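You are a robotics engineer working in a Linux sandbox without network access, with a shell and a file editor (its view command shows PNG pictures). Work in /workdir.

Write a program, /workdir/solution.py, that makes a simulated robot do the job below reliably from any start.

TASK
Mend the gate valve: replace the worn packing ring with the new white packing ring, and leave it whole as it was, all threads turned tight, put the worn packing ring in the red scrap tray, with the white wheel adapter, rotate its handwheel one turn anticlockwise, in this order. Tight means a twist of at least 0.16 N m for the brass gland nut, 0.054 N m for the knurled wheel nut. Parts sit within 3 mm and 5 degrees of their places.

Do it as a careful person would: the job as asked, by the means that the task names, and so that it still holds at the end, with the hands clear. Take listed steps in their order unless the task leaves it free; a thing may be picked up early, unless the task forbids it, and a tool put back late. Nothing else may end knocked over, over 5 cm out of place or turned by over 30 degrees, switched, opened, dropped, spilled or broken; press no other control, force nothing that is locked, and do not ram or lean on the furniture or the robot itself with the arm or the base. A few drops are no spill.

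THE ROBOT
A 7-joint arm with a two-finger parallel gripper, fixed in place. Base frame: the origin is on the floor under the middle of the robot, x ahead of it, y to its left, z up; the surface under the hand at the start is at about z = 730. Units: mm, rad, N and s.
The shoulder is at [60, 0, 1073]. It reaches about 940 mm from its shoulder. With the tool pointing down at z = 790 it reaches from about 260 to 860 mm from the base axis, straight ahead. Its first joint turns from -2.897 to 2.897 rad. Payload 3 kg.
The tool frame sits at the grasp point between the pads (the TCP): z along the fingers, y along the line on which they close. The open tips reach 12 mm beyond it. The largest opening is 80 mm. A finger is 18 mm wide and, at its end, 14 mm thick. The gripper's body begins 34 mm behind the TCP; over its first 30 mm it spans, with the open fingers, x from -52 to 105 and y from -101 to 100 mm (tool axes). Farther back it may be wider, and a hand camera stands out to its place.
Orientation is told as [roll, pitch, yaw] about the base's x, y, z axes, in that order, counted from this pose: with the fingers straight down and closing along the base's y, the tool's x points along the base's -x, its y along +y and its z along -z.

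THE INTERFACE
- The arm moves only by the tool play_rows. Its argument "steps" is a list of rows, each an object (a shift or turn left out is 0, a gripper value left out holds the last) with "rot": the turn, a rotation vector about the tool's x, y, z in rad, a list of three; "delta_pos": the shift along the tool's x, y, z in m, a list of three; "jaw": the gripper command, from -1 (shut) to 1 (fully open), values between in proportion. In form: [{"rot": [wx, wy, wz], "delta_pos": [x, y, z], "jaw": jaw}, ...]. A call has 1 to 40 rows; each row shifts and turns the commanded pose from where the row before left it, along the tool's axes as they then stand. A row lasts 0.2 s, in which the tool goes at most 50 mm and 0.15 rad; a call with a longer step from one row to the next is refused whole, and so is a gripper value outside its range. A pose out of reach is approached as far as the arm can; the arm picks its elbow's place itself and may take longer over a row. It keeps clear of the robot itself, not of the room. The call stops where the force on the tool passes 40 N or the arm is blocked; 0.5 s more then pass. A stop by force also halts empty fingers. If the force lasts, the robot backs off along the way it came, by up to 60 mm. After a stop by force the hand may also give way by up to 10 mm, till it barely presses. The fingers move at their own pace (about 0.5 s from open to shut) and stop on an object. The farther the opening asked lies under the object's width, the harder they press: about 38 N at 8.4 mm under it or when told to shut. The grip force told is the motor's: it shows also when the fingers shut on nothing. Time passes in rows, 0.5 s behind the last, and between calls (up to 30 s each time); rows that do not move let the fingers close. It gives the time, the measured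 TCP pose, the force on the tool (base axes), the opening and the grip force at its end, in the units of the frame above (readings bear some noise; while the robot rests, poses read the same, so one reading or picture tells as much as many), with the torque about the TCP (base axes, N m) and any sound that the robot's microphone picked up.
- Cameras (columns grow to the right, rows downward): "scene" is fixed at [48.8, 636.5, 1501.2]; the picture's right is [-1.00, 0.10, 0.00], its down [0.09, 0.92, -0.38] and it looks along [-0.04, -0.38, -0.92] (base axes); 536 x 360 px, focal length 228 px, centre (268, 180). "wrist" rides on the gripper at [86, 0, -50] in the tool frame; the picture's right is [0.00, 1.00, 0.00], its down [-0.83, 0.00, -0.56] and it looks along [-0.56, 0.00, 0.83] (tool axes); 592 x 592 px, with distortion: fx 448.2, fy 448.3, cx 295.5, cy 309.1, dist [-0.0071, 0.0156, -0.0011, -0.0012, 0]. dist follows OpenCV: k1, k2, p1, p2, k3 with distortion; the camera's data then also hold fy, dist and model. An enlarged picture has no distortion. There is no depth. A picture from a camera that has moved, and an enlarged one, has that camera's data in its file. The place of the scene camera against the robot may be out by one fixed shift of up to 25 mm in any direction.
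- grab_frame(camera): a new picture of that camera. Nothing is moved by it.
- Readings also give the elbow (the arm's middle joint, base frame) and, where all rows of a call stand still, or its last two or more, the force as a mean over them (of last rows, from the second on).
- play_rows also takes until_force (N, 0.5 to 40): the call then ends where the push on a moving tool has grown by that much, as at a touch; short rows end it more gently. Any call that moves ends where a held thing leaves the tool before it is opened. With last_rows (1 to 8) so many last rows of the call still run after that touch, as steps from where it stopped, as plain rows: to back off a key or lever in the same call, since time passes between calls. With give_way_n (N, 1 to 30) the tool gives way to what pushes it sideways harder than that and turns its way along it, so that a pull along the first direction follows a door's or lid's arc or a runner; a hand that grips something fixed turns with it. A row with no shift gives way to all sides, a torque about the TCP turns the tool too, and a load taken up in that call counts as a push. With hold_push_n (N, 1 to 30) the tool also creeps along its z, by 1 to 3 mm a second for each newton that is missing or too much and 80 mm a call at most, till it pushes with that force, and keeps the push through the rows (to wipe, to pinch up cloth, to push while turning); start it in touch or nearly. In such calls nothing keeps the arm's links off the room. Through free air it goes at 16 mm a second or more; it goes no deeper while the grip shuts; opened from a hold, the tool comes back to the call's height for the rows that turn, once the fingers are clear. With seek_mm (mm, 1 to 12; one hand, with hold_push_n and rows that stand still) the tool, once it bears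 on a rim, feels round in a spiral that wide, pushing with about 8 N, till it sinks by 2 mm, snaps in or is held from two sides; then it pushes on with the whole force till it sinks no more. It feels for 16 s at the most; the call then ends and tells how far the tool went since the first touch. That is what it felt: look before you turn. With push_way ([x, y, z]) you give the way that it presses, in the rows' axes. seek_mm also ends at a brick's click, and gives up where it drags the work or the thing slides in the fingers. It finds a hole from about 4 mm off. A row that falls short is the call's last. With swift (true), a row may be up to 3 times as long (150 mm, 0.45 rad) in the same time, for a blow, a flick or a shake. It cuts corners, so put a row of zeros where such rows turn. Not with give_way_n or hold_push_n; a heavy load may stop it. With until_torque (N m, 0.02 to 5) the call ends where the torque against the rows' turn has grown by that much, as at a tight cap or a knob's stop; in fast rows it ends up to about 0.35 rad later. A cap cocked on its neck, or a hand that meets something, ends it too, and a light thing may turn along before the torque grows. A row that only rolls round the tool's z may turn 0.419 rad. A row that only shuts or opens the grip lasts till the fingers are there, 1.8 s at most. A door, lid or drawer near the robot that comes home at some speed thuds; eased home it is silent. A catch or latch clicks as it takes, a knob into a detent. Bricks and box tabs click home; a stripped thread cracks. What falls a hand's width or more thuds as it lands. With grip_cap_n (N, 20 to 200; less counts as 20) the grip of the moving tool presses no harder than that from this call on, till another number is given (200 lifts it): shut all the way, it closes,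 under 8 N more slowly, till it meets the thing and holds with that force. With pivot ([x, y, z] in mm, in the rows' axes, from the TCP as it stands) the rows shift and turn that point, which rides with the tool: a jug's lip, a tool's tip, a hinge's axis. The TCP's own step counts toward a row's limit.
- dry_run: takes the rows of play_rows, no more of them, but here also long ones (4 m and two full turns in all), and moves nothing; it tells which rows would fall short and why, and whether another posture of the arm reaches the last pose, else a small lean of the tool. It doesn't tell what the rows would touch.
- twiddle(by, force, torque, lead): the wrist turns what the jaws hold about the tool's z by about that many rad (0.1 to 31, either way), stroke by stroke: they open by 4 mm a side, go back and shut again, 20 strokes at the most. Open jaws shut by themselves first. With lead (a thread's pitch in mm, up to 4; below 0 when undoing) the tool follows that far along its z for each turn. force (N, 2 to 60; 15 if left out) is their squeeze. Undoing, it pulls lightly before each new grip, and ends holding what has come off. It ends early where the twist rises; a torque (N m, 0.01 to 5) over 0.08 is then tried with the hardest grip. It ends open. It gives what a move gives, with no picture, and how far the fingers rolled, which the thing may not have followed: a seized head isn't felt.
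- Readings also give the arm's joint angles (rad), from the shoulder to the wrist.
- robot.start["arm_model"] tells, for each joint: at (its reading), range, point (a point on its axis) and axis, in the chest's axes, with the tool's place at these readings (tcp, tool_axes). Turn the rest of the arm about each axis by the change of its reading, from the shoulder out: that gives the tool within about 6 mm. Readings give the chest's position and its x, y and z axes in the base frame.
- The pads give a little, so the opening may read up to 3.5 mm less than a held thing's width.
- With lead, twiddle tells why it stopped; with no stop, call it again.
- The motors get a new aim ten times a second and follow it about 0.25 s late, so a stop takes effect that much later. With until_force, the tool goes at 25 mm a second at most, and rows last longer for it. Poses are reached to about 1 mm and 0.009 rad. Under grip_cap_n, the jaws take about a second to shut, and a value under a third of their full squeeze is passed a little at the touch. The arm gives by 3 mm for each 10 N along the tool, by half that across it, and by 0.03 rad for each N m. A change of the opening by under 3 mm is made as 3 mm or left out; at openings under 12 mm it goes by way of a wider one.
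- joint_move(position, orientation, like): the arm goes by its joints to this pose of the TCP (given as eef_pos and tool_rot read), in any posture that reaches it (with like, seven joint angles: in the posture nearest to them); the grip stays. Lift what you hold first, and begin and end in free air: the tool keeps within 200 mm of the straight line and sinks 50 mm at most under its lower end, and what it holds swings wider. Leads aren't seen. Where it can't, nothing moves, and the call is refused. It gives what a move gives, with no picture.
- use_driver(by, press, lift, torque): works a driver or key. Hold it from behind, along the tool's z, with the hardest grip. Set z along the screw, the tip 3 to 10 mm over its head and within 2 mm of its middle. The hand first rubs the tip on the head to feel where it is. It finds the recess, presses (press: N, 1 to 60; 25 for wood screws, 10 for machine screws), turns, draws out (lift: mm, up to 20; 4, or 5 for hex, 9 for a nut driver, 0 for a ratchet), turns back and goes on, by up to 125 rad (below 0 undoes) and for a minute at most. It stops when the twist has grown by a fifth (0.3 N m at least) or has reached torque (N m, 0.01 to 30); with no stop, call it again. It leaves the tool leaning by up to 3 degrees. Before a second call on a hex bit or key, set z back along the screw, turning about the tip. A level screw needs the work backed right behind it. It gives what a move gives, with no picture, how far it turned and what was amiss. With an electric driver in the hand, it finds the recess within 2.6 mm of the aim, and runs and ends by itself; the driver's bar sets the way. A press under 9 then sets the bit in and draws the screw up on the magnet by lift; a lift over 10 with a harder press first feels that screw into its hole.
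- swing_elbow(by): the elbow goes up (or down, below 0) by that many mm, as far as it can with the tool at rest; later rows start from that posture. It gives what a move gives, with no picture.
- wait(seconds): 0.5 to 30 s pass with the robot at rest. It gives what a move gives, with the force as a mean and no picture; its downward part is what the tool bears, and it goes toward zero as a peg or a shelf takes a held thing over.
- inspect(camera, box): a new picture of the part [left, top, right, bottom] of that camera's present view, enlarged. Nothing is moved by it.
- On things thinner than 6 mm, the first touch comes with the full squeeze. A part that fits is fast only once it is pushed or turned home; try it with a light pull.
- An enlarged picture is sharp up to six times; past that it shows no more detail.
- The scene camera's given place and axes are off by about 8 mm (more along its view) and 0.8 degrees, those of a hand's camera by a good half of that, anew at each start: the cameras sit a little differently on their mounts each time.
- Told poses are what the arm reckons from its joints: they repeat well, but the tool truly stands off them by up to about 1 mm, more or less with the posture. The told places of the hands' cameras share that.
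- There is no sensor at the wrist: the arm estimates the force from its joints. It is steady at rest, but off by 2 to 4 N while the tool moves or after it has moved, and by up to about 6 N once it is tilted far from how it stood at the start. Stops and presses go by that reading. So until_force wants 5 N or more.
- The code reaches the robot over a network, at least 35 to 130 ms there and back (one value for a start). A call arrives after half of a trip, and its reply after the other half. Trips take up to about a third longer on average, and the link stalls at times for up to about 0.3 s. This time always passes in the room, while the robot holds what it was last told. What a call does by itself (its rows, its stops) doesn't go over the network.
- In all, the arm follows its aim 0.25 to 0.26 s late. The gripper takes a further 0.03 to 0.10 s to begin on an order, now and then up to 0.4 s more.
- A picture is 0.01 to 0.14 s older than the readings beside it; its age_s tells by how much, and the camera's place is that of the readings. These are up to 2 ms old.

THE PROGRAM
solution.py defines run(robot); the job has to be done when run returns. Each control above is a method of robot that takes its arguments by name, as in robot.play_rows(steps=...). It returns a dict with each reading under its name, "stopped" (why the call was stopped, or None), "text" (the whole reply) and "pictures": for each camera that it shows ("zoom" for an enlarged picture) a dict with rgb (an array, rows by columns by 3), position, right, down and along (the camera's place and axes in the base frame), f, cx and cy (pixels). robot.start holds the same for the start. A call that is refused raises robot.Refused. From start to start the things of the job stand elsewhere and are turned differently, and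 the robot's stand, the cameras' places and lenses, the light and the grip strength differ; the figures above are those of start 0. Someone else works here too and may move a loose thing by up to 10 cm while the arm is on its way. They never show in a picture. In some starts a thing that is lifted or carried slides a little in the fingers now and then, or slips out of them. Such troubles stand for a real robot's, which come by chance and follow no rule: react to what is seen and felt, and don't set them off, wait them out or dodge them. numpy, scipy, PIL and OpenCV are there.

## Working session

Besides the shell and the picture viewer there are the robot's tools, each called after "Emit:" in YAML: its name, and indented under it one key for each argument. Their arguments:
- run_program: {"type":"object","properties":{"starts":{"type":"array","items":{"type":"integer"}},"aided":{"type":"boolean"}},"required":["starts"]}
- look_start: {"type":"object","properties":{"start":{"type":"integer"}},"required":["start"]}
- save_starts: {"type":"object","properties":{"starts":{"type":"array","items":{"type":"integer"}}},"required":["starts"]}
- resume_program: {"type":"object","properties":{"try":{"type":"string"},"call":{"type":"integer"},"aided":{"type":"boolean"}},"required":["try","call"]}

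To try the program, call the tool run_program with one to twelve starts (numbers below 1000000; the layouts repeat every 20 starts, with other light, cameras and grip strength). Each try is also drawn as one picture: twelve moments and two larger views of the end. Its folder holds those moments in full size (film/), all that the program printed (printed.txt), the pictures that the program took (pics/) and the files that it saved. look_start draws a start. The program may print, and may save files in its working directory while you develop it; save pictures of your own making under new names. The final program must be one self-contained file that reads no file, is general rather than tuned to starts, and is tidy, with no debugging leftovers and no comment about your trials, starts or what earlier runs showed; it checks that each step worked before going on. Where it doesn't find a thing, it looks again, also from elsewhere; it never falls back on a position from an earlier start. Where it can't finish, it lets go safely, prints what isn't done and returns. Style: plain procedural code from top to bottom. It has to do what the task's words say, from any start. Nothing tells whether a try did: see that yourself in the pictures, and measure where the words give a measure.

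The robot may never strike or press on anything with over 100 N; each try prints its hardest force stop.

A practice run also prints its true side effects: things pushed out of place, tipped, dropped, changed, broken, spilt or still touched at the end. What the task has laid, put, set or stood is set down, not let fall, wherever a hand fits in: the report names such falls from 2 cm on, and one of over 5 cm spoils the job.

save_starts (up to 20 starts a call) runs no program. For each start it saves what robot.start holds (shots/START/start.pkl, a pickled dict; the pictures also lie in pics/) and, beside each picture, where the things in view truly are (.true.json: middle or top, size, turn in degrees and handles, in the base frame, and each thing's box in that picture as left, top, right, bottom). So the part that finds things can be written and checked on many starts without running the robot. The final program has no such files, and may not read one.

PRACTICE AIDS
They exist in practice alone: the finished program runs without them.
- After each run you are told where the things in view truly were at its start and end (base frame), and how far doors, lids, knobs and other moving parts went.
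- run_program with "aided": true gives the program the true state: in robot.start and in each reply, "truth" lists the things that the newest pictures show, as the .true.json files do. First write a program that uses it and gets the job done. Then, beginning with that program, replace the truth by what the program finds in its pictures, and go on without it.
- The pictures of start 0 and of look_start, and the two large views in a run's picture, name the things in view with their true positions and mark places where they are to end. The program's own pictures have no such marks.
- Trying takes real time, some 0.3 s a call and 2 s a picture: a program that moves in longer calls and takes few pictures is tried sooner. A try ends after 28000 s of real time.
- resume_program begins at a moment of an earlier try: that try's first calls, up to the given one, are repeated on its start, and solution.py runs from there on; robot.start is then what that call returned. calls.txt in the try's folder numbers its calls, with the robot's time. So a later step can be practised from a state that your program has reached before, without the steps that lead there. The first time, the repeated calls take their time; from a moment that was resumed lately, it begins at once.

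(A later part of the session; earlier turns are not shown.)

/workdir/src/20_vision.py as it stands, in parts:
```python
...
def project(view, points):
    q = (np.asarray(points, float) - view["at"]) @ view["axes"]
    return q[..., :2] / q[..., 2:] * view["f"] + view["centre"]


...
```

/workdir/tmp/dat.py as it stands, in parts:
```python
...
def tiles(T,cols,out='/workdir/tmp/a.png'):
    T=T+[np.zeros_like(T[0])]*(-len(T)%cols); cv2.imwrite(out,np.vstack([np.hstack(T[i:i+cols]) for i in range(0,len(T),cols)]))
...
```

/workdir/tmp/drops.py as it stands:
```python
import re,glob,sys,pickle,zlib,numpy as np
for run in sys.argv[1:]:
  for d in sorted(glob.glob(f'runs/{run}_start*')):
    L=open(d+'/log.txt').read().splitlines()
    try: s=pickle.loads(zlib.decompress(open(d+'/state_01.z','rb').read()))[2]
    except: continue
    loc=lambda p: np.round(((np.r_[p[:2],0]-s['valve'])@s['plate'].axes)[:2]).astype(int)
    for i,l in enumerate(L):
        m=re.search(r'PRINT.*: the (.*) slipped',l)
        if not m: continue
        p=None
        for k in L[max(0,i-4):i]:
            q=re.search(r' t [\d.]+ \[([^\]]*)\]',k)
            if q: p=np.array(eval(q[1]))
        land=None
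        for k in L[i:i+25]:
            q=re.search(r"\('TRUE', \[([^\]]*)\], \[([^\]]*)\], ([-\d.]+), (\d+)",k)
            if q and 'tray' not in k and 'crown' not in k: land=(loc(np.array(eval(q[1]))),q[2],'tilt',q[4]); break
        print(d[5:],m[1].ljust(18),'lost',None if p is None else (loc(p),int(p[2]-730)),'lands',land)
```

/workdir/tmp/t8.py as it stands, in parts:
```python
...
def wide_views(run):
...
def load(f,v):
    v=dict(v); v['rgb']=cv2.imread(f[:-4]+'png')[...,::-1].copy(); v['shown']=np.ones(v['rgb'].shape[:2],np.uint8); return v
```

```bash
cd /workdir; sed -i "s|    L=open(d+'/log.txt').read().splitlines()|    if not glob.glob(d+'/log.txt'): continue\n    L=open(d+'/log.txt').read().splitlines()|" tmp/drops.py; python3 tmp/drops.py 0{10..32} 2>&1 | sed 's/array//g' | tail -40; cat > tmp/t14.py <<'E'
exec(open('/workdir/tmp/t8.py').read())
T=[]
for s,key,tl in (('037_start4','gland nut',0),('037_start3','gland ring',0),('037_start5','white packing',0),('037_start1','knurled',90),('037_start2','gland ring',180),('037_start5','knurled',0)):
    L=[]
    for f,v in wide_views(s):
        t=[x for x in v['truth'] if key in x['name'] and 'centre' in x and x['tilt']==tl]
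        if t and not v['held']: L.append((f,v,np.array(t[0]['centre'],float)))
    f,v,c=L[len(L)//3]; v=load(f,v); p=project(v,c); k=2.0
    T.append(cv2.warpAffine(v['rgb'][...,::-1],np.array([[k,0,250-k*p[0]],[0,k,250-k*p[1]]]),(500,500),flags=cv2.INTER_CUBIC))
tiles(T,3)
E
python3 tmp/t14.py
```

```text
019_start3 wheel adapter      lost (([-1,  1]), 198) lands (([0, 0]), '848.0, 908.0', 'tilt', '0')
029_start21 wheel nut          lost (([223, 137]), 213) lands (([224, 139]), '730.0, 744.0', 'tilt', '0')
029_start21 handwheel          lost (([298,  49]), 163) lands (([299,  49]), '730.0, 740.0', 'tilt', '0')
029_start23 wheel nut          lost (([-126,   87]), 171) lands (([-162,  110]), '730.0, 744.0', 'tilt', '0')
029_start23 wheel adapter      lost (([176, 138]), 173) lands (([175, 168]), '730.0, 790.0', 'tilt', '0')
029_start24 wheel adapter      lost (([134, 149]), 143) lands (([106, 160]), '730.0, 790.0', 'tilt', '0')
029_start25 wheel adapter      lost (([218, 144]), 144) lands (([211, 146]), '730.0, 790.0', 'tilt', '0')
029_start25 wheel adapter      lost (([189, 125]), 196) lands (([207, 120]), '730.0, 790.0', 'tilt', '0')
029_start31 handwheel          lost (([261, -40]), 110) lands (([258, -38]), '730.0, 741.0', 'tilt', '0')
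029_start31 handwheel          lost (([33, -5]), 172) lands (([ 104, -173]), '730.0, 741.0', 'tilt', '180')
029_start31 handwheel          lost (([308, -76]), 109) lands (([308, -76]), '730.0, 741.0', 'tilt', '180')
029_start31 handwheel          lost (([215, -55]), 171) lands (([250, -64]), '730.0, 740.0', 'tilt', '180')
032_start21 gland nut          lost (([-85, -94]), 211) lands (([-67, -89]), '730.0, 756.0', 'tilt', '0')
032_start29 new packing ring   lost (([-237,   59]), 171) lands (([-314,  174]), '727.0, 747.0', 'tilt', '90')
032_start31 worn packing ring  lost (([-127,  115]), 225) lands (([-101,  119]), '730.0, 738.0', 'tilt', '0')
032_start33 wheel nut          lost (([-48, -87]), 212) lands (([-39, -84]), '730.0, 744.0', 'tilt', '0')
032_start33 worn packing ring  lost (([297, -67]), 170) lands (([309, -63]), '730.0, 738.0', 'tilt', '0')
032_start37 gland nut          lost (([22, 84]), 174) lands (([ 58, 100]), '730.0, 756.0', 'tilt', '0')
032_start38 gland ring         lost (([227, -92]), 155) lands (([228, -91]), '730.0, 737.0', 'tilt', '0')
032_start38 handwheel          lost (([-63, -92]), 171) lands (([-98, -90]), '730.0, 741.0', 'tilt', '0')
032_start38 handwheel          lost (([-98, -91]), 121) lands (([-101,  -76]), '730.0, 741.0', 'tilt', '0')
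032_start39 handwheel          lost (([-209,  129]), 61) lands (([-210,  129]), '730.0, 741.0', 'tilt', '0')
```

View /workdir/tmp/a.png

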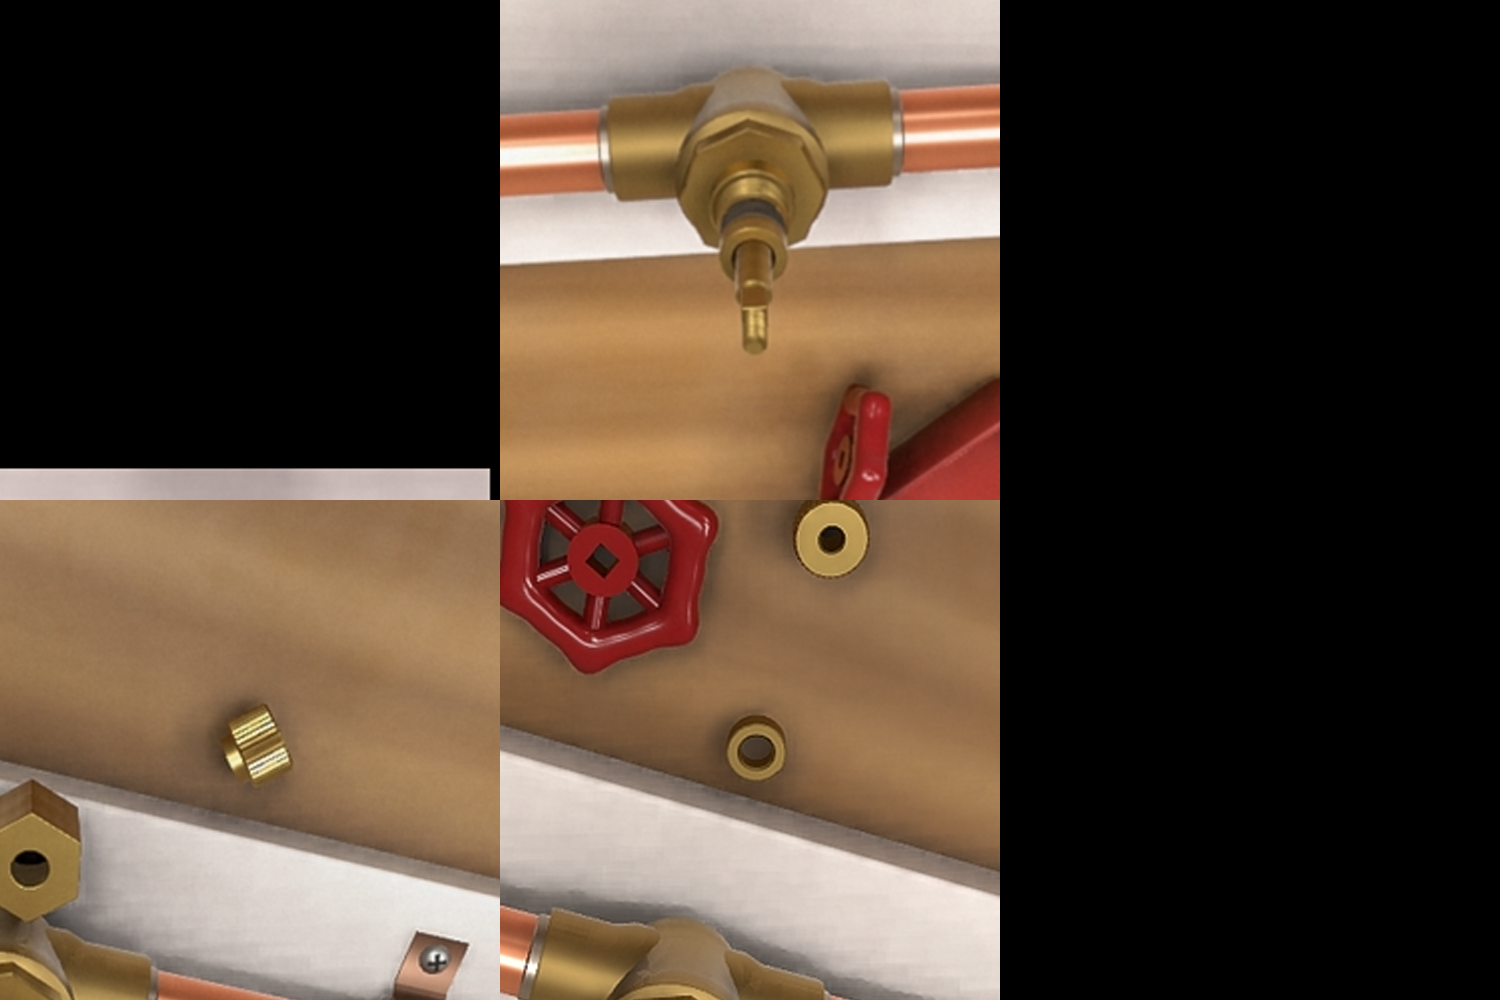

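```bash
cd /workdir; wc -l src/*.py; cat src/10_head.py src/20_vision.py
```

```text
   64 src/10_head.py
  369 src/20_vision.py
  260 src/30_arm.py
  379 src/40_look.py
  420 src/50_job.py
   90 src/90_dev.py
 1582 total
"""Repacks a gate valve, scraps the worn ring and opens the valve by one turn.

Units are mm, rad and N; places are in the robot's base frame. Things are found
by matching their edges in the pictures of the wrist camera.
"""
from itertools import product
from types import SimpleNamespace

import cv2
import numpy as np
from scipy.optimize import least_squares
from scipy.spatial.transform import Rotation

TAU = 2 * np.pi
UP = np.array([0.0, 0.0, 1.0])
FINGERS_DOWN = np.diag([-1.0, 1.0, -1.0])

BENCH = 730.0           # rough height of the bench top
STEM_TIP = 140.0        # heights over the bench top
TRAVEL = 172.0
OVERVIEW = 310.0
GATE = 60.0             # a load keeps this far from the middle of the pipe
FINGER_TIP = 12.0       # along the tool from the TCP
PALM = -34.0
WRIST = (88.0, 207.0)    # from the wrist joint to the TCP, across and along the tool
ARM_LENGTH = 703.0      # the wrist joint keeps within this of the shoulder
WRIST_RANGE = (-1.8, 3.35)   # the hand's yaw against the bearing of the arm
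GIVE = 0.3              # the arm yields by so many mm for each N along the tool
SURE = 0.5              # least score of a match
PLAY = 0.19             # the adapter's free turn on the handwheel, either way
TURN_TOLERANCE = 0.07
TRIES = 8


class Mishap(Exception):
    """A step went wrong and has to be tried again."""


def spin(angle):
    return Rotation.from_euler("z", angle).as_matrix()


def heading(axes):
    """The yaw of a thing (z up) or of the hand (z down), whichever way it leans."""
    up = np.sign(axes[2, 2])
    return np.arctan2(up * axes[1, 0] - axes[0, 1], up * axes[0, 0] + axes[1, 1])


def tilt(axes):
    return np.arccos(np.clip(axes[2, 2], -1, 1))


def wrap(angle, period=TAU):
    return (angle + period / 2) % period - period / 2


def apart(a, b):
    """Distance over the ground."""
    return np.linalg.norm(np.asarray(a)[..., :2] - np.asarray(b)[..., :2], axis=-1)


def box(low, high):
    return np.array(list(product(*zip(low, high))), float)


# ---------------------------------------------------------------- outlines
# An outline is an array of edge points in the thing's own frame (origin at the
# middle of its top, z up). Columns: place (3), tangent (3), the way it must face
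# to be seen (3, or none), and a bulge that moves it sideways in the picture (1),
# which gives the silhouette of a rod or tube round it.

def circle(radius, z, count, side=0):
    """side 0: seen from above; 1: seen from outside; -1: seen from inside."""
    a = (np.arange(count) + 0.5) / count * TAU
    c, s, o = np.cos(a), np.sin(a), np.zeros(count)
    facing = np.c_[side * c, side * s, o + (side == 0)]
    return np.c_[radius * c, radius * s, o + z, -s, c, o, facing, o]


def line(a, b, count, facing=(0, 0, 1), bulge=0.0):
    a, b = np.array(a, float), np.array(b, float)
    k = (np.arange(count)[:, None] + 0.5) / count
    rest = np.r_[(b - a) / np.linalg.norm(b - a), facing, bulge]
    return np.c_[a + k * (b - a), np.tile(rest, (count, 1))]


def polygon(corners, z, count, outside=False):
    """Corners run anticlockwise; outside: each side is seen from outside only."""
    sides = []
    for a, b in zip(corners, np.roll(corners, -1, 0)):
        facing = (b[1] - a[1], a[0] - b[0], 0) if outside else (0, 0, 1)
        sides.append(line([*a, z], [*b, z], count, facing))
    return np.vstack(sides)


def regular(sides, across_flats):
    a = np.arange(sides) * TAU / sides
    return across_flats / 2 / np.cos(np.pi / sides) * np.c_[np.cos(a), np.sin(a)]


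def rectangle(length, width):
    return np.array([[1, 1], [-1, 1], [-1, -1], [1, -1]]) * [length / 2, width / 2]


def ring_outline(outer, bore, height, bevel, bore_bevel):
    return np.vstack([circle(outer - bevel, 0, 40), circle(outer, -bevel, 40, 1),
                      circle(bore + bore_bevel, 0, 32), circle(bore, -bore_bevel, 32, -1),
                      circle(outer, bevel - height, 40, 1)])


def gland_outline(*holes):
    corners = regular(6, 23.78)
    edges = [line([*c, -0.1], [*c, -26], 8, (*c, 0)) for c in corners * 0.997]
    edges += [polygon(regular(6, 23.58), 0, 10), polygon(corners, -0.1, 8, True), polygon(corners, -26, 8, True)]
    for hole in holes:
        edges += [circle(hole + 0.1, 0, 32), circle(hole, -0.1, 32, -1)]
    return np.vstack(edges)


def rim_outline(z):
    """The handwheel's rim: a tube with six lobes."""
    a = np.linspace(0, TAU, 720, endpoint=False)
    radius = np.cos(6 * np.outer(a, range(4))) @ (21.39, 1.72, 0.66, 0.23)
    centre = np.c_[radius * np.cos(a), radius * np.sin(a), np.full(720, z)]
    tangent = np.roll(centre, -1, 0) - np.roll(centre, 1, 0)
    tangent /= np.linalg.norm(tangent, axis=1, keepdims=True)
    rim = np.c_[centre, tangent, np.tile([0, 0, 1, 5.05], (720, 1))]
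    return rim[np.isin(np.arange(720) % 120, (0, 2, 4, 7, 12, 24, 36, 48, 60, 72, 84, 96, 108, 113, 116, 118))]


def wheel_outline(rim_z):
    return np.vstack([rim_outline(rim_z), circle(8.51, 0, 48), polygon(rectangle(5.85, 5.85), 0, 10)])


def nut_outline(top):
    return np.vstack([circle(8.32, top, 48), circle(3.27, top, 32), circle(2.74, top - 0.54, 32, -1)])


def flanks(radius, upper, lower, count):
    """The silhouette of an upright rod."""
    return np.vstack([line([0, 0, upper], [0, 0, lower], count, (0, 0, 0), s * radius) for s in (1, -1)])


def moved(outline, turn, shift):
    vectors = (outline[:, :9].reshape(-1, 3) @ turn.T).reshape(-1, 9)
    return np.c_[vectors[:, :3] + shift, vectors[:, 3:], outline[:, 9]]


def both_ends(top, foot, length):
    """A part's outline for any side, from those of its two ends; what lies inside it is left out."""
    whole = np.vstack([top, moved(foot, FINGERS_DOWN, -UP * length)])
    return whole[(whole[:, :2] * whole[:, 6:8]).sum(1) >= 0]


def adapter_outline():
    """A disc with a rounded fin along x."""
    edges = [circle(36, -44, 60), circle(36, -60, 40, 1)]
    for s in (1, -1):
        edges += [line([-28, 2.1 * s, -4.9], [28, 2.1 * s, -4.9], 20, (0, -s, 0.2), -4.9 * s),
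                  line([29.3 * s, -3, -4.9], [29.3 * s, 3, -4.9], 4, (-s, 0, 0.2), 4.9 * s),
                  line([33.84 * s, -6, -43], [33.84 * s, 6, -43], 6, (s, 0, 0))]
        edges += [line([33.39 * s, y, -43], [33.39 * s, y, -31], 6, (s, 0, -0.3)) for y in (6.94, -6.94)]
    return np.vstack(edges)


def describe(name, outline, radius, height, **more):
    """The sizes of a thing. A gripper at the thing's yaw takes it the right way.

    symmetry: the turn after which it looks the same (0: it is round).
    hold: height of the TCP over its top in a grip; width: the opening then, or less by slack.
    leans: those of the hand that can take it from the bench; lean: the one for the stem.
    seat: height of its top over the bench when it is on the valve;
    rest: how much higher it stands before it is screwed down.
    fallen: the other ways in which it can lie, described as things of their own that are down;
    tip: for these, the hand's lean at which it is let go to turn it over.
    """
    usual = dict(symmetry=0, grain=0.13, colour=None, squeeze=200, slack=3.5, leans=(0, 0.3, -0.3, -0.55), lean=0,
                 rest=0, lead=0, fallen=(), down=False, tip=0,
                 at=None, axes=np.eye(3), mounted=False, home=None, shunned=())
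    return SimpleNamespace(name=name, outline=outline, radius=radius, height=height, **{**usual, **more})


def toppled(part, outline, angle, height, symmetry=TAU, lean=-0.3, tip=0.9):
    """A part that lies with its top tilted towards -x."""
    turn = Rotation.from_euler("zy", [TAU / 4, -angle]).as_matrix()
    outline = moved(outline, turn, turn[:, 2] * part.height / 2 - UP * height / 2)
    return describe(part.name, outline, part.radius + 2, height, hold=-height / 2, width=part.width + 1,
                    squeeze=part.squeeze, symmetry=symmetry, grain=0.25, down=True, leans=(lean,), tip=tip)


def upside_down(part, outline, lean=-0.3, tip=0.9):
    return describe(part.name, outline, part.radius, part.height, hold=-part.height / 3, width=part.width,
                    symmetry=part.symmetry, grain=part.grain, colour=part.colour, down=True, leans=(lean,), tip=tip)


def as_lump(form):
    """A fallen part that is to be taken any way round, just to move it."""
    return describe(form.name, form.outline, form.radius, form.height, hold=form.hold, width=2 * form.radius,
                    slack=1.5 * form.radius, squeeze=form.squeeze, grain=form.grain, down=True,
                    at=form.at, axes=form.axes)


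def add_fallen_forms(nut, wheel, gland, *rings):
    boss = np.vstack([circle(6.31, 0, 48), circle(2.76, 0, 32), circle(6.31, -3, 32, 1), circle(8.24, -3, 48)])
    knurl = [line([*c, -1.5], [*c, -10], 4, (*c, 0)) for c in regular(24, 17.4)]
    whole = both_ends(np.vstack([nut.outline, circle(8.6, -0.6, 24, 1), flanks(8.8, -0.6, -10.8, 20), *knurl]),
                      np.vstack([boss[::2], circle(6.31, 0, 32, 1), circle(8.6, -3.2, 24, 1)]), nut.height)
    nut.fallen = (toppled(nut, whole, TAU / 4, 17.4), toppled(nut, whole, 0.77, 18.8, lean=0, tip=0.8),
                  upside_down(nut, boss))
    mouth = gland_outline(9)
    gland.fallen = (toppled(gland, both_ends(gland.outline, mouth, gland.height), TAU / 4, 23.8),
                    upside_down(gland, mouth))
    wheel.fallen = (upside_down(wheel, wheel_outline(-5.41), lean=-0.55, tip=1.35),)
    for ring in rings:
        end = np.vstack([ring.outline[:-40], flanks(7.77, -0.5, -ring.height / 2, 7)])
        ring.fallen = (toppled(ring, both_ends(end, end, ring.height), TAU / 4, 15.5, symmetry=TAU / 2),)


def describe_things():
    ring = ring_outline(7.74, 4.3, 7.96, 0.55, 0.76)
    nut = describe("wheel nut", nut_outline(0), 9, 14, hold=3, width=16.7, seat=143, rest=3,
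                   lead=1.0, pinch=20, torque=0.09)
    wheel = describe("handwheel", wheel_outline(-3.59), 29, 9, hold=4.3, width=49, seat=129, rest=1,
                     symmetry=TAU / 6, grain=0.3, colour="red")
    gland = describe("gland nut", gland_outline(4.58), 14, 26, hold=2.5, width=23.4, seat=107, rest=4,
                     symmetry=TAU / 6, lead=1.5, pinch=30, torque=0.25)
    collar = describe("gland ring", ring_outline(7.81, 4.3, 7.03, 0.42, 0.76), 8, 7, hold=6.5, width=14.6,
                      seat=103, squeeze=20)
    worn = describe("worn packing ring", ring, 8, 8, hold=5.8, width=14.3, seat=96, squeeze=20, lean=0.6)
    new = describe("new packing ring", ring, 8, 8, hold=6.0, width=14.3, seat=96, squeeze=20)
    add_fallen_forms(nut, wheel, gland, collar, worn, new)
    return dict(
        nut=nut, wheel=wheel, gland=gland, collar=collar, worn=worn, new=new,
        crown=describe("handwheel with its nut", np.vstack([rim_outline(-3.59), nut_outline(14)[::2]]), 29, 9,
                       seat=129, symmetry=TAU / 6, grain=0.3),
        adapter=describe("wheel adapter", adapter_outline(), 36, 60, hold=-12, width=13.7, seat=178,
                         symmetry=TAU / 2, grain=0.35, colour="pale"),
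        tray=describe("scrap tray", polygon(rectangle(106, 85), 0, 24), 70, 26,
                      symmetry=TAU / 2, grain=0.8, colour="red"),
        plate=describe("base plate", polygon(rectangle(410, 90), 0, 40), 210, 12, symmetry=TAU / 2, grain=1.5))


# ---------------------------------------------------------------- matching

def project(view, points):
    q = (np.asarray(points, float) - view["at"]) @ view["axes"]
    return q[..., :2] / q[..., 2:] * view["f"] + view["centre"]


def on_plane(view, pixels, z):
    d = (np.asarray(pixels, float) - view["centre"]) / view["f"]
    ray = np.concatenate([d, np.ones_like(d[..., :1])], -1) @ view["axes"].T
    return view["at"] + ray * (z - view["at"][2]) / ray[..., 2:]


def hide(view, points):
    """Leaves out of the view whatever lies behind the hull of these points."""
    points = points[(points - view["at"]) @ view["axes"][:, 2] > 10]
    if len(points):
        cv2.fillConvexPoly(view["shown"], cv2.convexHull(project(view, points).astype(np.int32)), 0)


def placed(origin, axes, steps):
    """Poses from steps (shift, then turn, both in the given axes)."""
    turns = Rotation.from_euler("zyx", steps[..., :2:-1]).as_matrix()
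    return origin + steps[..., :3] @ axes.T, axes @ turns


def draw(view, outline, origins, axes):
    """Pixels, picture normals and visibility of an outline at many poses."""
    kind = np.float32 if len(origins) > 1 else np.float64
    turn = (view["axes"].T @ axes).astype(kind).transpose(1, 0, 2)
    shift = ((origins - view["at"]) @ view["axes"]).astype(kind).T
    o = outline.T.astype(kind)
    q, t, facing = turn @ o[:3] + shift[..., None], turn @ o[3:6], turn @ o[6:9]
    normal = np.array([q[1] * t[2] - t[1] * q[2], t[0] * q[2] - q[0] * t[2]])
    normal /= np.hypot(*normal) + 1e-9
    pixels = q[:2] / q[2]
    if o[9].any():
        slant = np.sqrt(1 + (pixels * normal).sum(0) ** 2)
        pixels += normal * slant * o[9] / q[2]
    pixels = pixels * kind(view["f"]) + view["centre"].astype(kind)[:, None, None]
    return pixels, normal, (facing * q).sum(0) <= 0


def edge_field(view, blur):
    """Per pixel: the edge's direction (as a doubled angle) whatever its contrast, and 1 if hidden."""
    smooth = cv2.GaussianBlur(16 * np.sqrt(view["rgb"].astype(np.float32) + 10), (0, 0), blur)
    gx = cv2.Sobel(smooth, cv2.CV_32F, 1, 0) * blur / 8
    gy = cv2.Sobel(smooth, cv2.CV_32F, 0, 1) * blur / 8
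    xx, yy, xy = (gx * gx).mean(2), (gy * gy).mean(2), (gx * gy).mean(2)
    shown = view["shown"] / (xx + yy + 1.5)
    return np.dstack([(xx - yy) * shown, 2 * xy * shown, 1 - view["shown"]]).astype(np.float32)


def agreement(view, field, outline, origins, axes, centred=False):
    """How well the edges run along the outline at each pose; if centred, mere stripes score nothing."""
    scores = []
    for i in range(0, len(origins), 4000):
        (u, v), (nx, ny), seen = draw(view, outline, origins[i:i + 4000], axes[i:i + 4000])
        e = cv2.remap(field, u.astype(np.float32), v.astype(np.float32), cv2.INTER_LINEAR, borderValue=(0, 0, 1))
        ways = np.array([nx * nx - ny * ny, 2 * nx * ny]) * seen
        if centred:
            ways -= seen * ways.sum(2, keepdims=True) / (seen.sum(1, keepdims=True) + 1)
        count = np.maximum((seen * (1 - e[..., 2])).sum(1), 0.75 * seen.sum(1))
        scores.append((e[..., 0] * ways[0] + e[..., 1] * ways[1]).sum(1) / (count + 1))
    return np.concatenate(scores)


def edge_points(view, outline, origin, axes, reach):
    """The strongest edge within reach (pixels) of each visible outline point."""
    pixels, normal, seen = draw(view, outline, origin[None], axes[None])
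    pixels, normal = pixels[:, 0].T, normal[:, 0].T
    smooth = cv2.GaussianBlur(view["rgb"].astype(np.float32), (0, 0), 0.9)
    offsets = np.arange(-reach - 0.5, reach + 0.51, 0.25)
    probe = pixels[:, None] + offsets[:, None] * normal[:, None]
    tangent = normal[:, None, ::-1] * [1, -1]
    profile = sum(cv2.remap(smooth, (probe + k * tangent).astype(np.float32), None, cv2.INTER_CUBIC)
                  for k in (-1.5, 0, 1.5)) / 3
    slope = np.linalg.norm(profile[:, 4:] - profile[:, :-4], axis=2)
    peak = slope.argmax(1)
    good = seen[0] & (peak > 0) & (peak < slope.shape[1] - 1) & (slope.max(1) > 1.5)
    good &= cv2.remap(view["shown"], probe.astype(np.float32), None, cv2.INTER_NEAREST).all(1)
    return (pixels + offsets[peak + 2, None] * normal)[good], good


def misses(view, outline, origin, axes, points):
    """How far (pixels) the drawn outline runs from the edge points found for it."""
    pixels, normal, _ = draw(view, outline, origin[None], axes[None])
    return ((pixels[:, 0].T - points) * normal[:, 0].T).sum(1)


def match(view, outline, origin, span, axes=np.eye(3), grain=0.13):
    """Finds an outline within +-span (3 shifts, 3 turns) of a pose.

    grain is the size (mm) of the finest detail to be matched. Returns the
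    origin, the axes and a score from about 0 (nothing) to 1 (every edge seen).
    """
    origin, span = np.array(origin, float), np.array(span, float)
    scale = view["f"] / abs((origin - view["at"]) @ view["axes"][:, 2])
    size = np.linalg.norm(outline[:, :2], axis=1).max()
    lever = np.array([1, 1, 1, size, size, size])
    grain = max(grain, 0.9 / scale)
    coarse = max(3 * grain, 0.45)
    cells = np.maximum(1, span * lever / coarse / [1, 1, 2, 3, 3, 1.5]).prod()
    random = np.random.default_rng(0)
    steps = random.uniform(-1, 1, (int(np.clip(8 * cells, 3000, 120000)), 6)) * span
    for blur in np.geomspace(coarse, grain, 5):
        field = edge_field(view, max(0.9, blur * scale))
        for _ in range(2):
            scores = agreement(view, field, outline, *placed(origin, axes, steps))
            best = steps[np.argsort(-scores)[:150]]
            jitter = random.normal(size=(3000, 6)) * blur / lever * random.choice([0.5, 1.5], (3000, 1))
            slide = (origin - view["at"]) @ axes
            slide *= 8 * blur / np.linalg.norm(slide) * (span[2] > 0)
            jitter[:, :3] += random.normal(size=(3000, 1)) * slide
            steps = np.vstack([best, np.clip(np.repeat(best, 20, 0) + jitter, -span, span)])
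    step, free = best[0], span > 0

    def pose(values):
        step[free] = values
        return placed(origin, axes, step)

    for reach in (2.2, 1.6):
        points, good = edge_points(view, outline, *pose(step[free]), max(1.5, reach * grain * scale))
        if good.sum() < 15:
            break
        before = step[free].copy()
        fit = least_squares(
            lambda x: np.r_[misses(view, outline[good], *pose(before + x / lever[free]), points), 0.2 * x],
            np.zeros(free.sum()), loss="cauchy", f_scale=0.6)
        pose(before + fit.x / lever[free])
    found, turned = pose(step[free])
    return found, turned, float(agreement(view, field, outline, found[None], turned[None])[0])


def tints(view):
    """Logarithms of red to green and of green to blue, per pixel."""
    level = np.log(cv2.GaussianBlur(view["rgb"].astype(np.float32), (0, 0), 1.5) + 6)
    return level[..., :2] - level[..., 1:]


def coloured(view, colour):
    red, yellow = np.moveaxis(tints(view) - view["white"], 2, 0)
    if colour == "red":
        return (red > 0.55) & (yellow < 0.35)
    if colour == "blue":
        return (red < -0.2) & (yellow < -0.2)
    if colour == "pale":
        return abs(red + yellow) < 0.25
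    return (red > 0.08) & (red < 0.5) & (yellow < 0.65) & (red + yellow > 0.25)


def sample(view, image, points):
    """An image of the view at these points in space; 0 outside of it."""
    pixels = project(view, points)
    pixels[(points - view["at"]) @ view["axes"][:, 2] < 10] = -1
    column, row = np.round(pixels).astype(int).T
    inside = (column >= 0) & (row >= 0) & (column < image.shape[1]) & (row < image.shape[0])
    return np.where(inside, image[row * inside, column * inside], 0)


def lattice(centre, reach, pitch):
    line_up = np.arange(-reach, reach + 1e-6, pitch)
    x, y = np.meshgrid(line_up, line_up)
    return centre + np.c_[x.ravel(), y.ravel(), np.zeros(x.size)]


def proposals(view, thing, centre, reach, colour, avoid):
    """The likeliest poses of a thing, level with centre, away from the places to avoid."""
    scale = view["f"] / np.linalg.norm(centre - view["at"])
    blur = max((2.8 if thing.down else 3.8) * thing.grain, thing.radius / 20, 0.9 / scale)
    places = lattice(centre, reach, 1.4 * blur)
    share = np.ones(view["rgb"].shape[:2], np.float32)
    if colour:
        share = cv2.blur(coloured(view, colour).astype(np.float32), (int(40 * scale) + 1,) * 2)
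    places = places[sample(view, share, places) > 0.25]
    for other in avoid:
        places = places[apart(places, other.at) > other.radius]
    if not len(places):
        return []
    field = edge_field(view, blur * scale)
    turns = spin(np.arange(0, thing.symmetry + 1e-6, 2.5 * blur / thing.radius)[:, None])
    sparse = thing.outline[::max(2, len(thing.outline) // 100)]
    scores = np.array([agreement(view, field, sparse, places, np.tile(turn, (len(places), 1, 1)), centred=True)
                       for turn in turns])
    found = []
    while len(found) < 4 and scores.max() > 0.28:
        turn, place = np.unravel_index(scores.argmax(), scores.shape)
        found.append((places[place], turns[turn]))
        scores[:, apart(places, places[place]) < thing.radius] = 0
    return found
```

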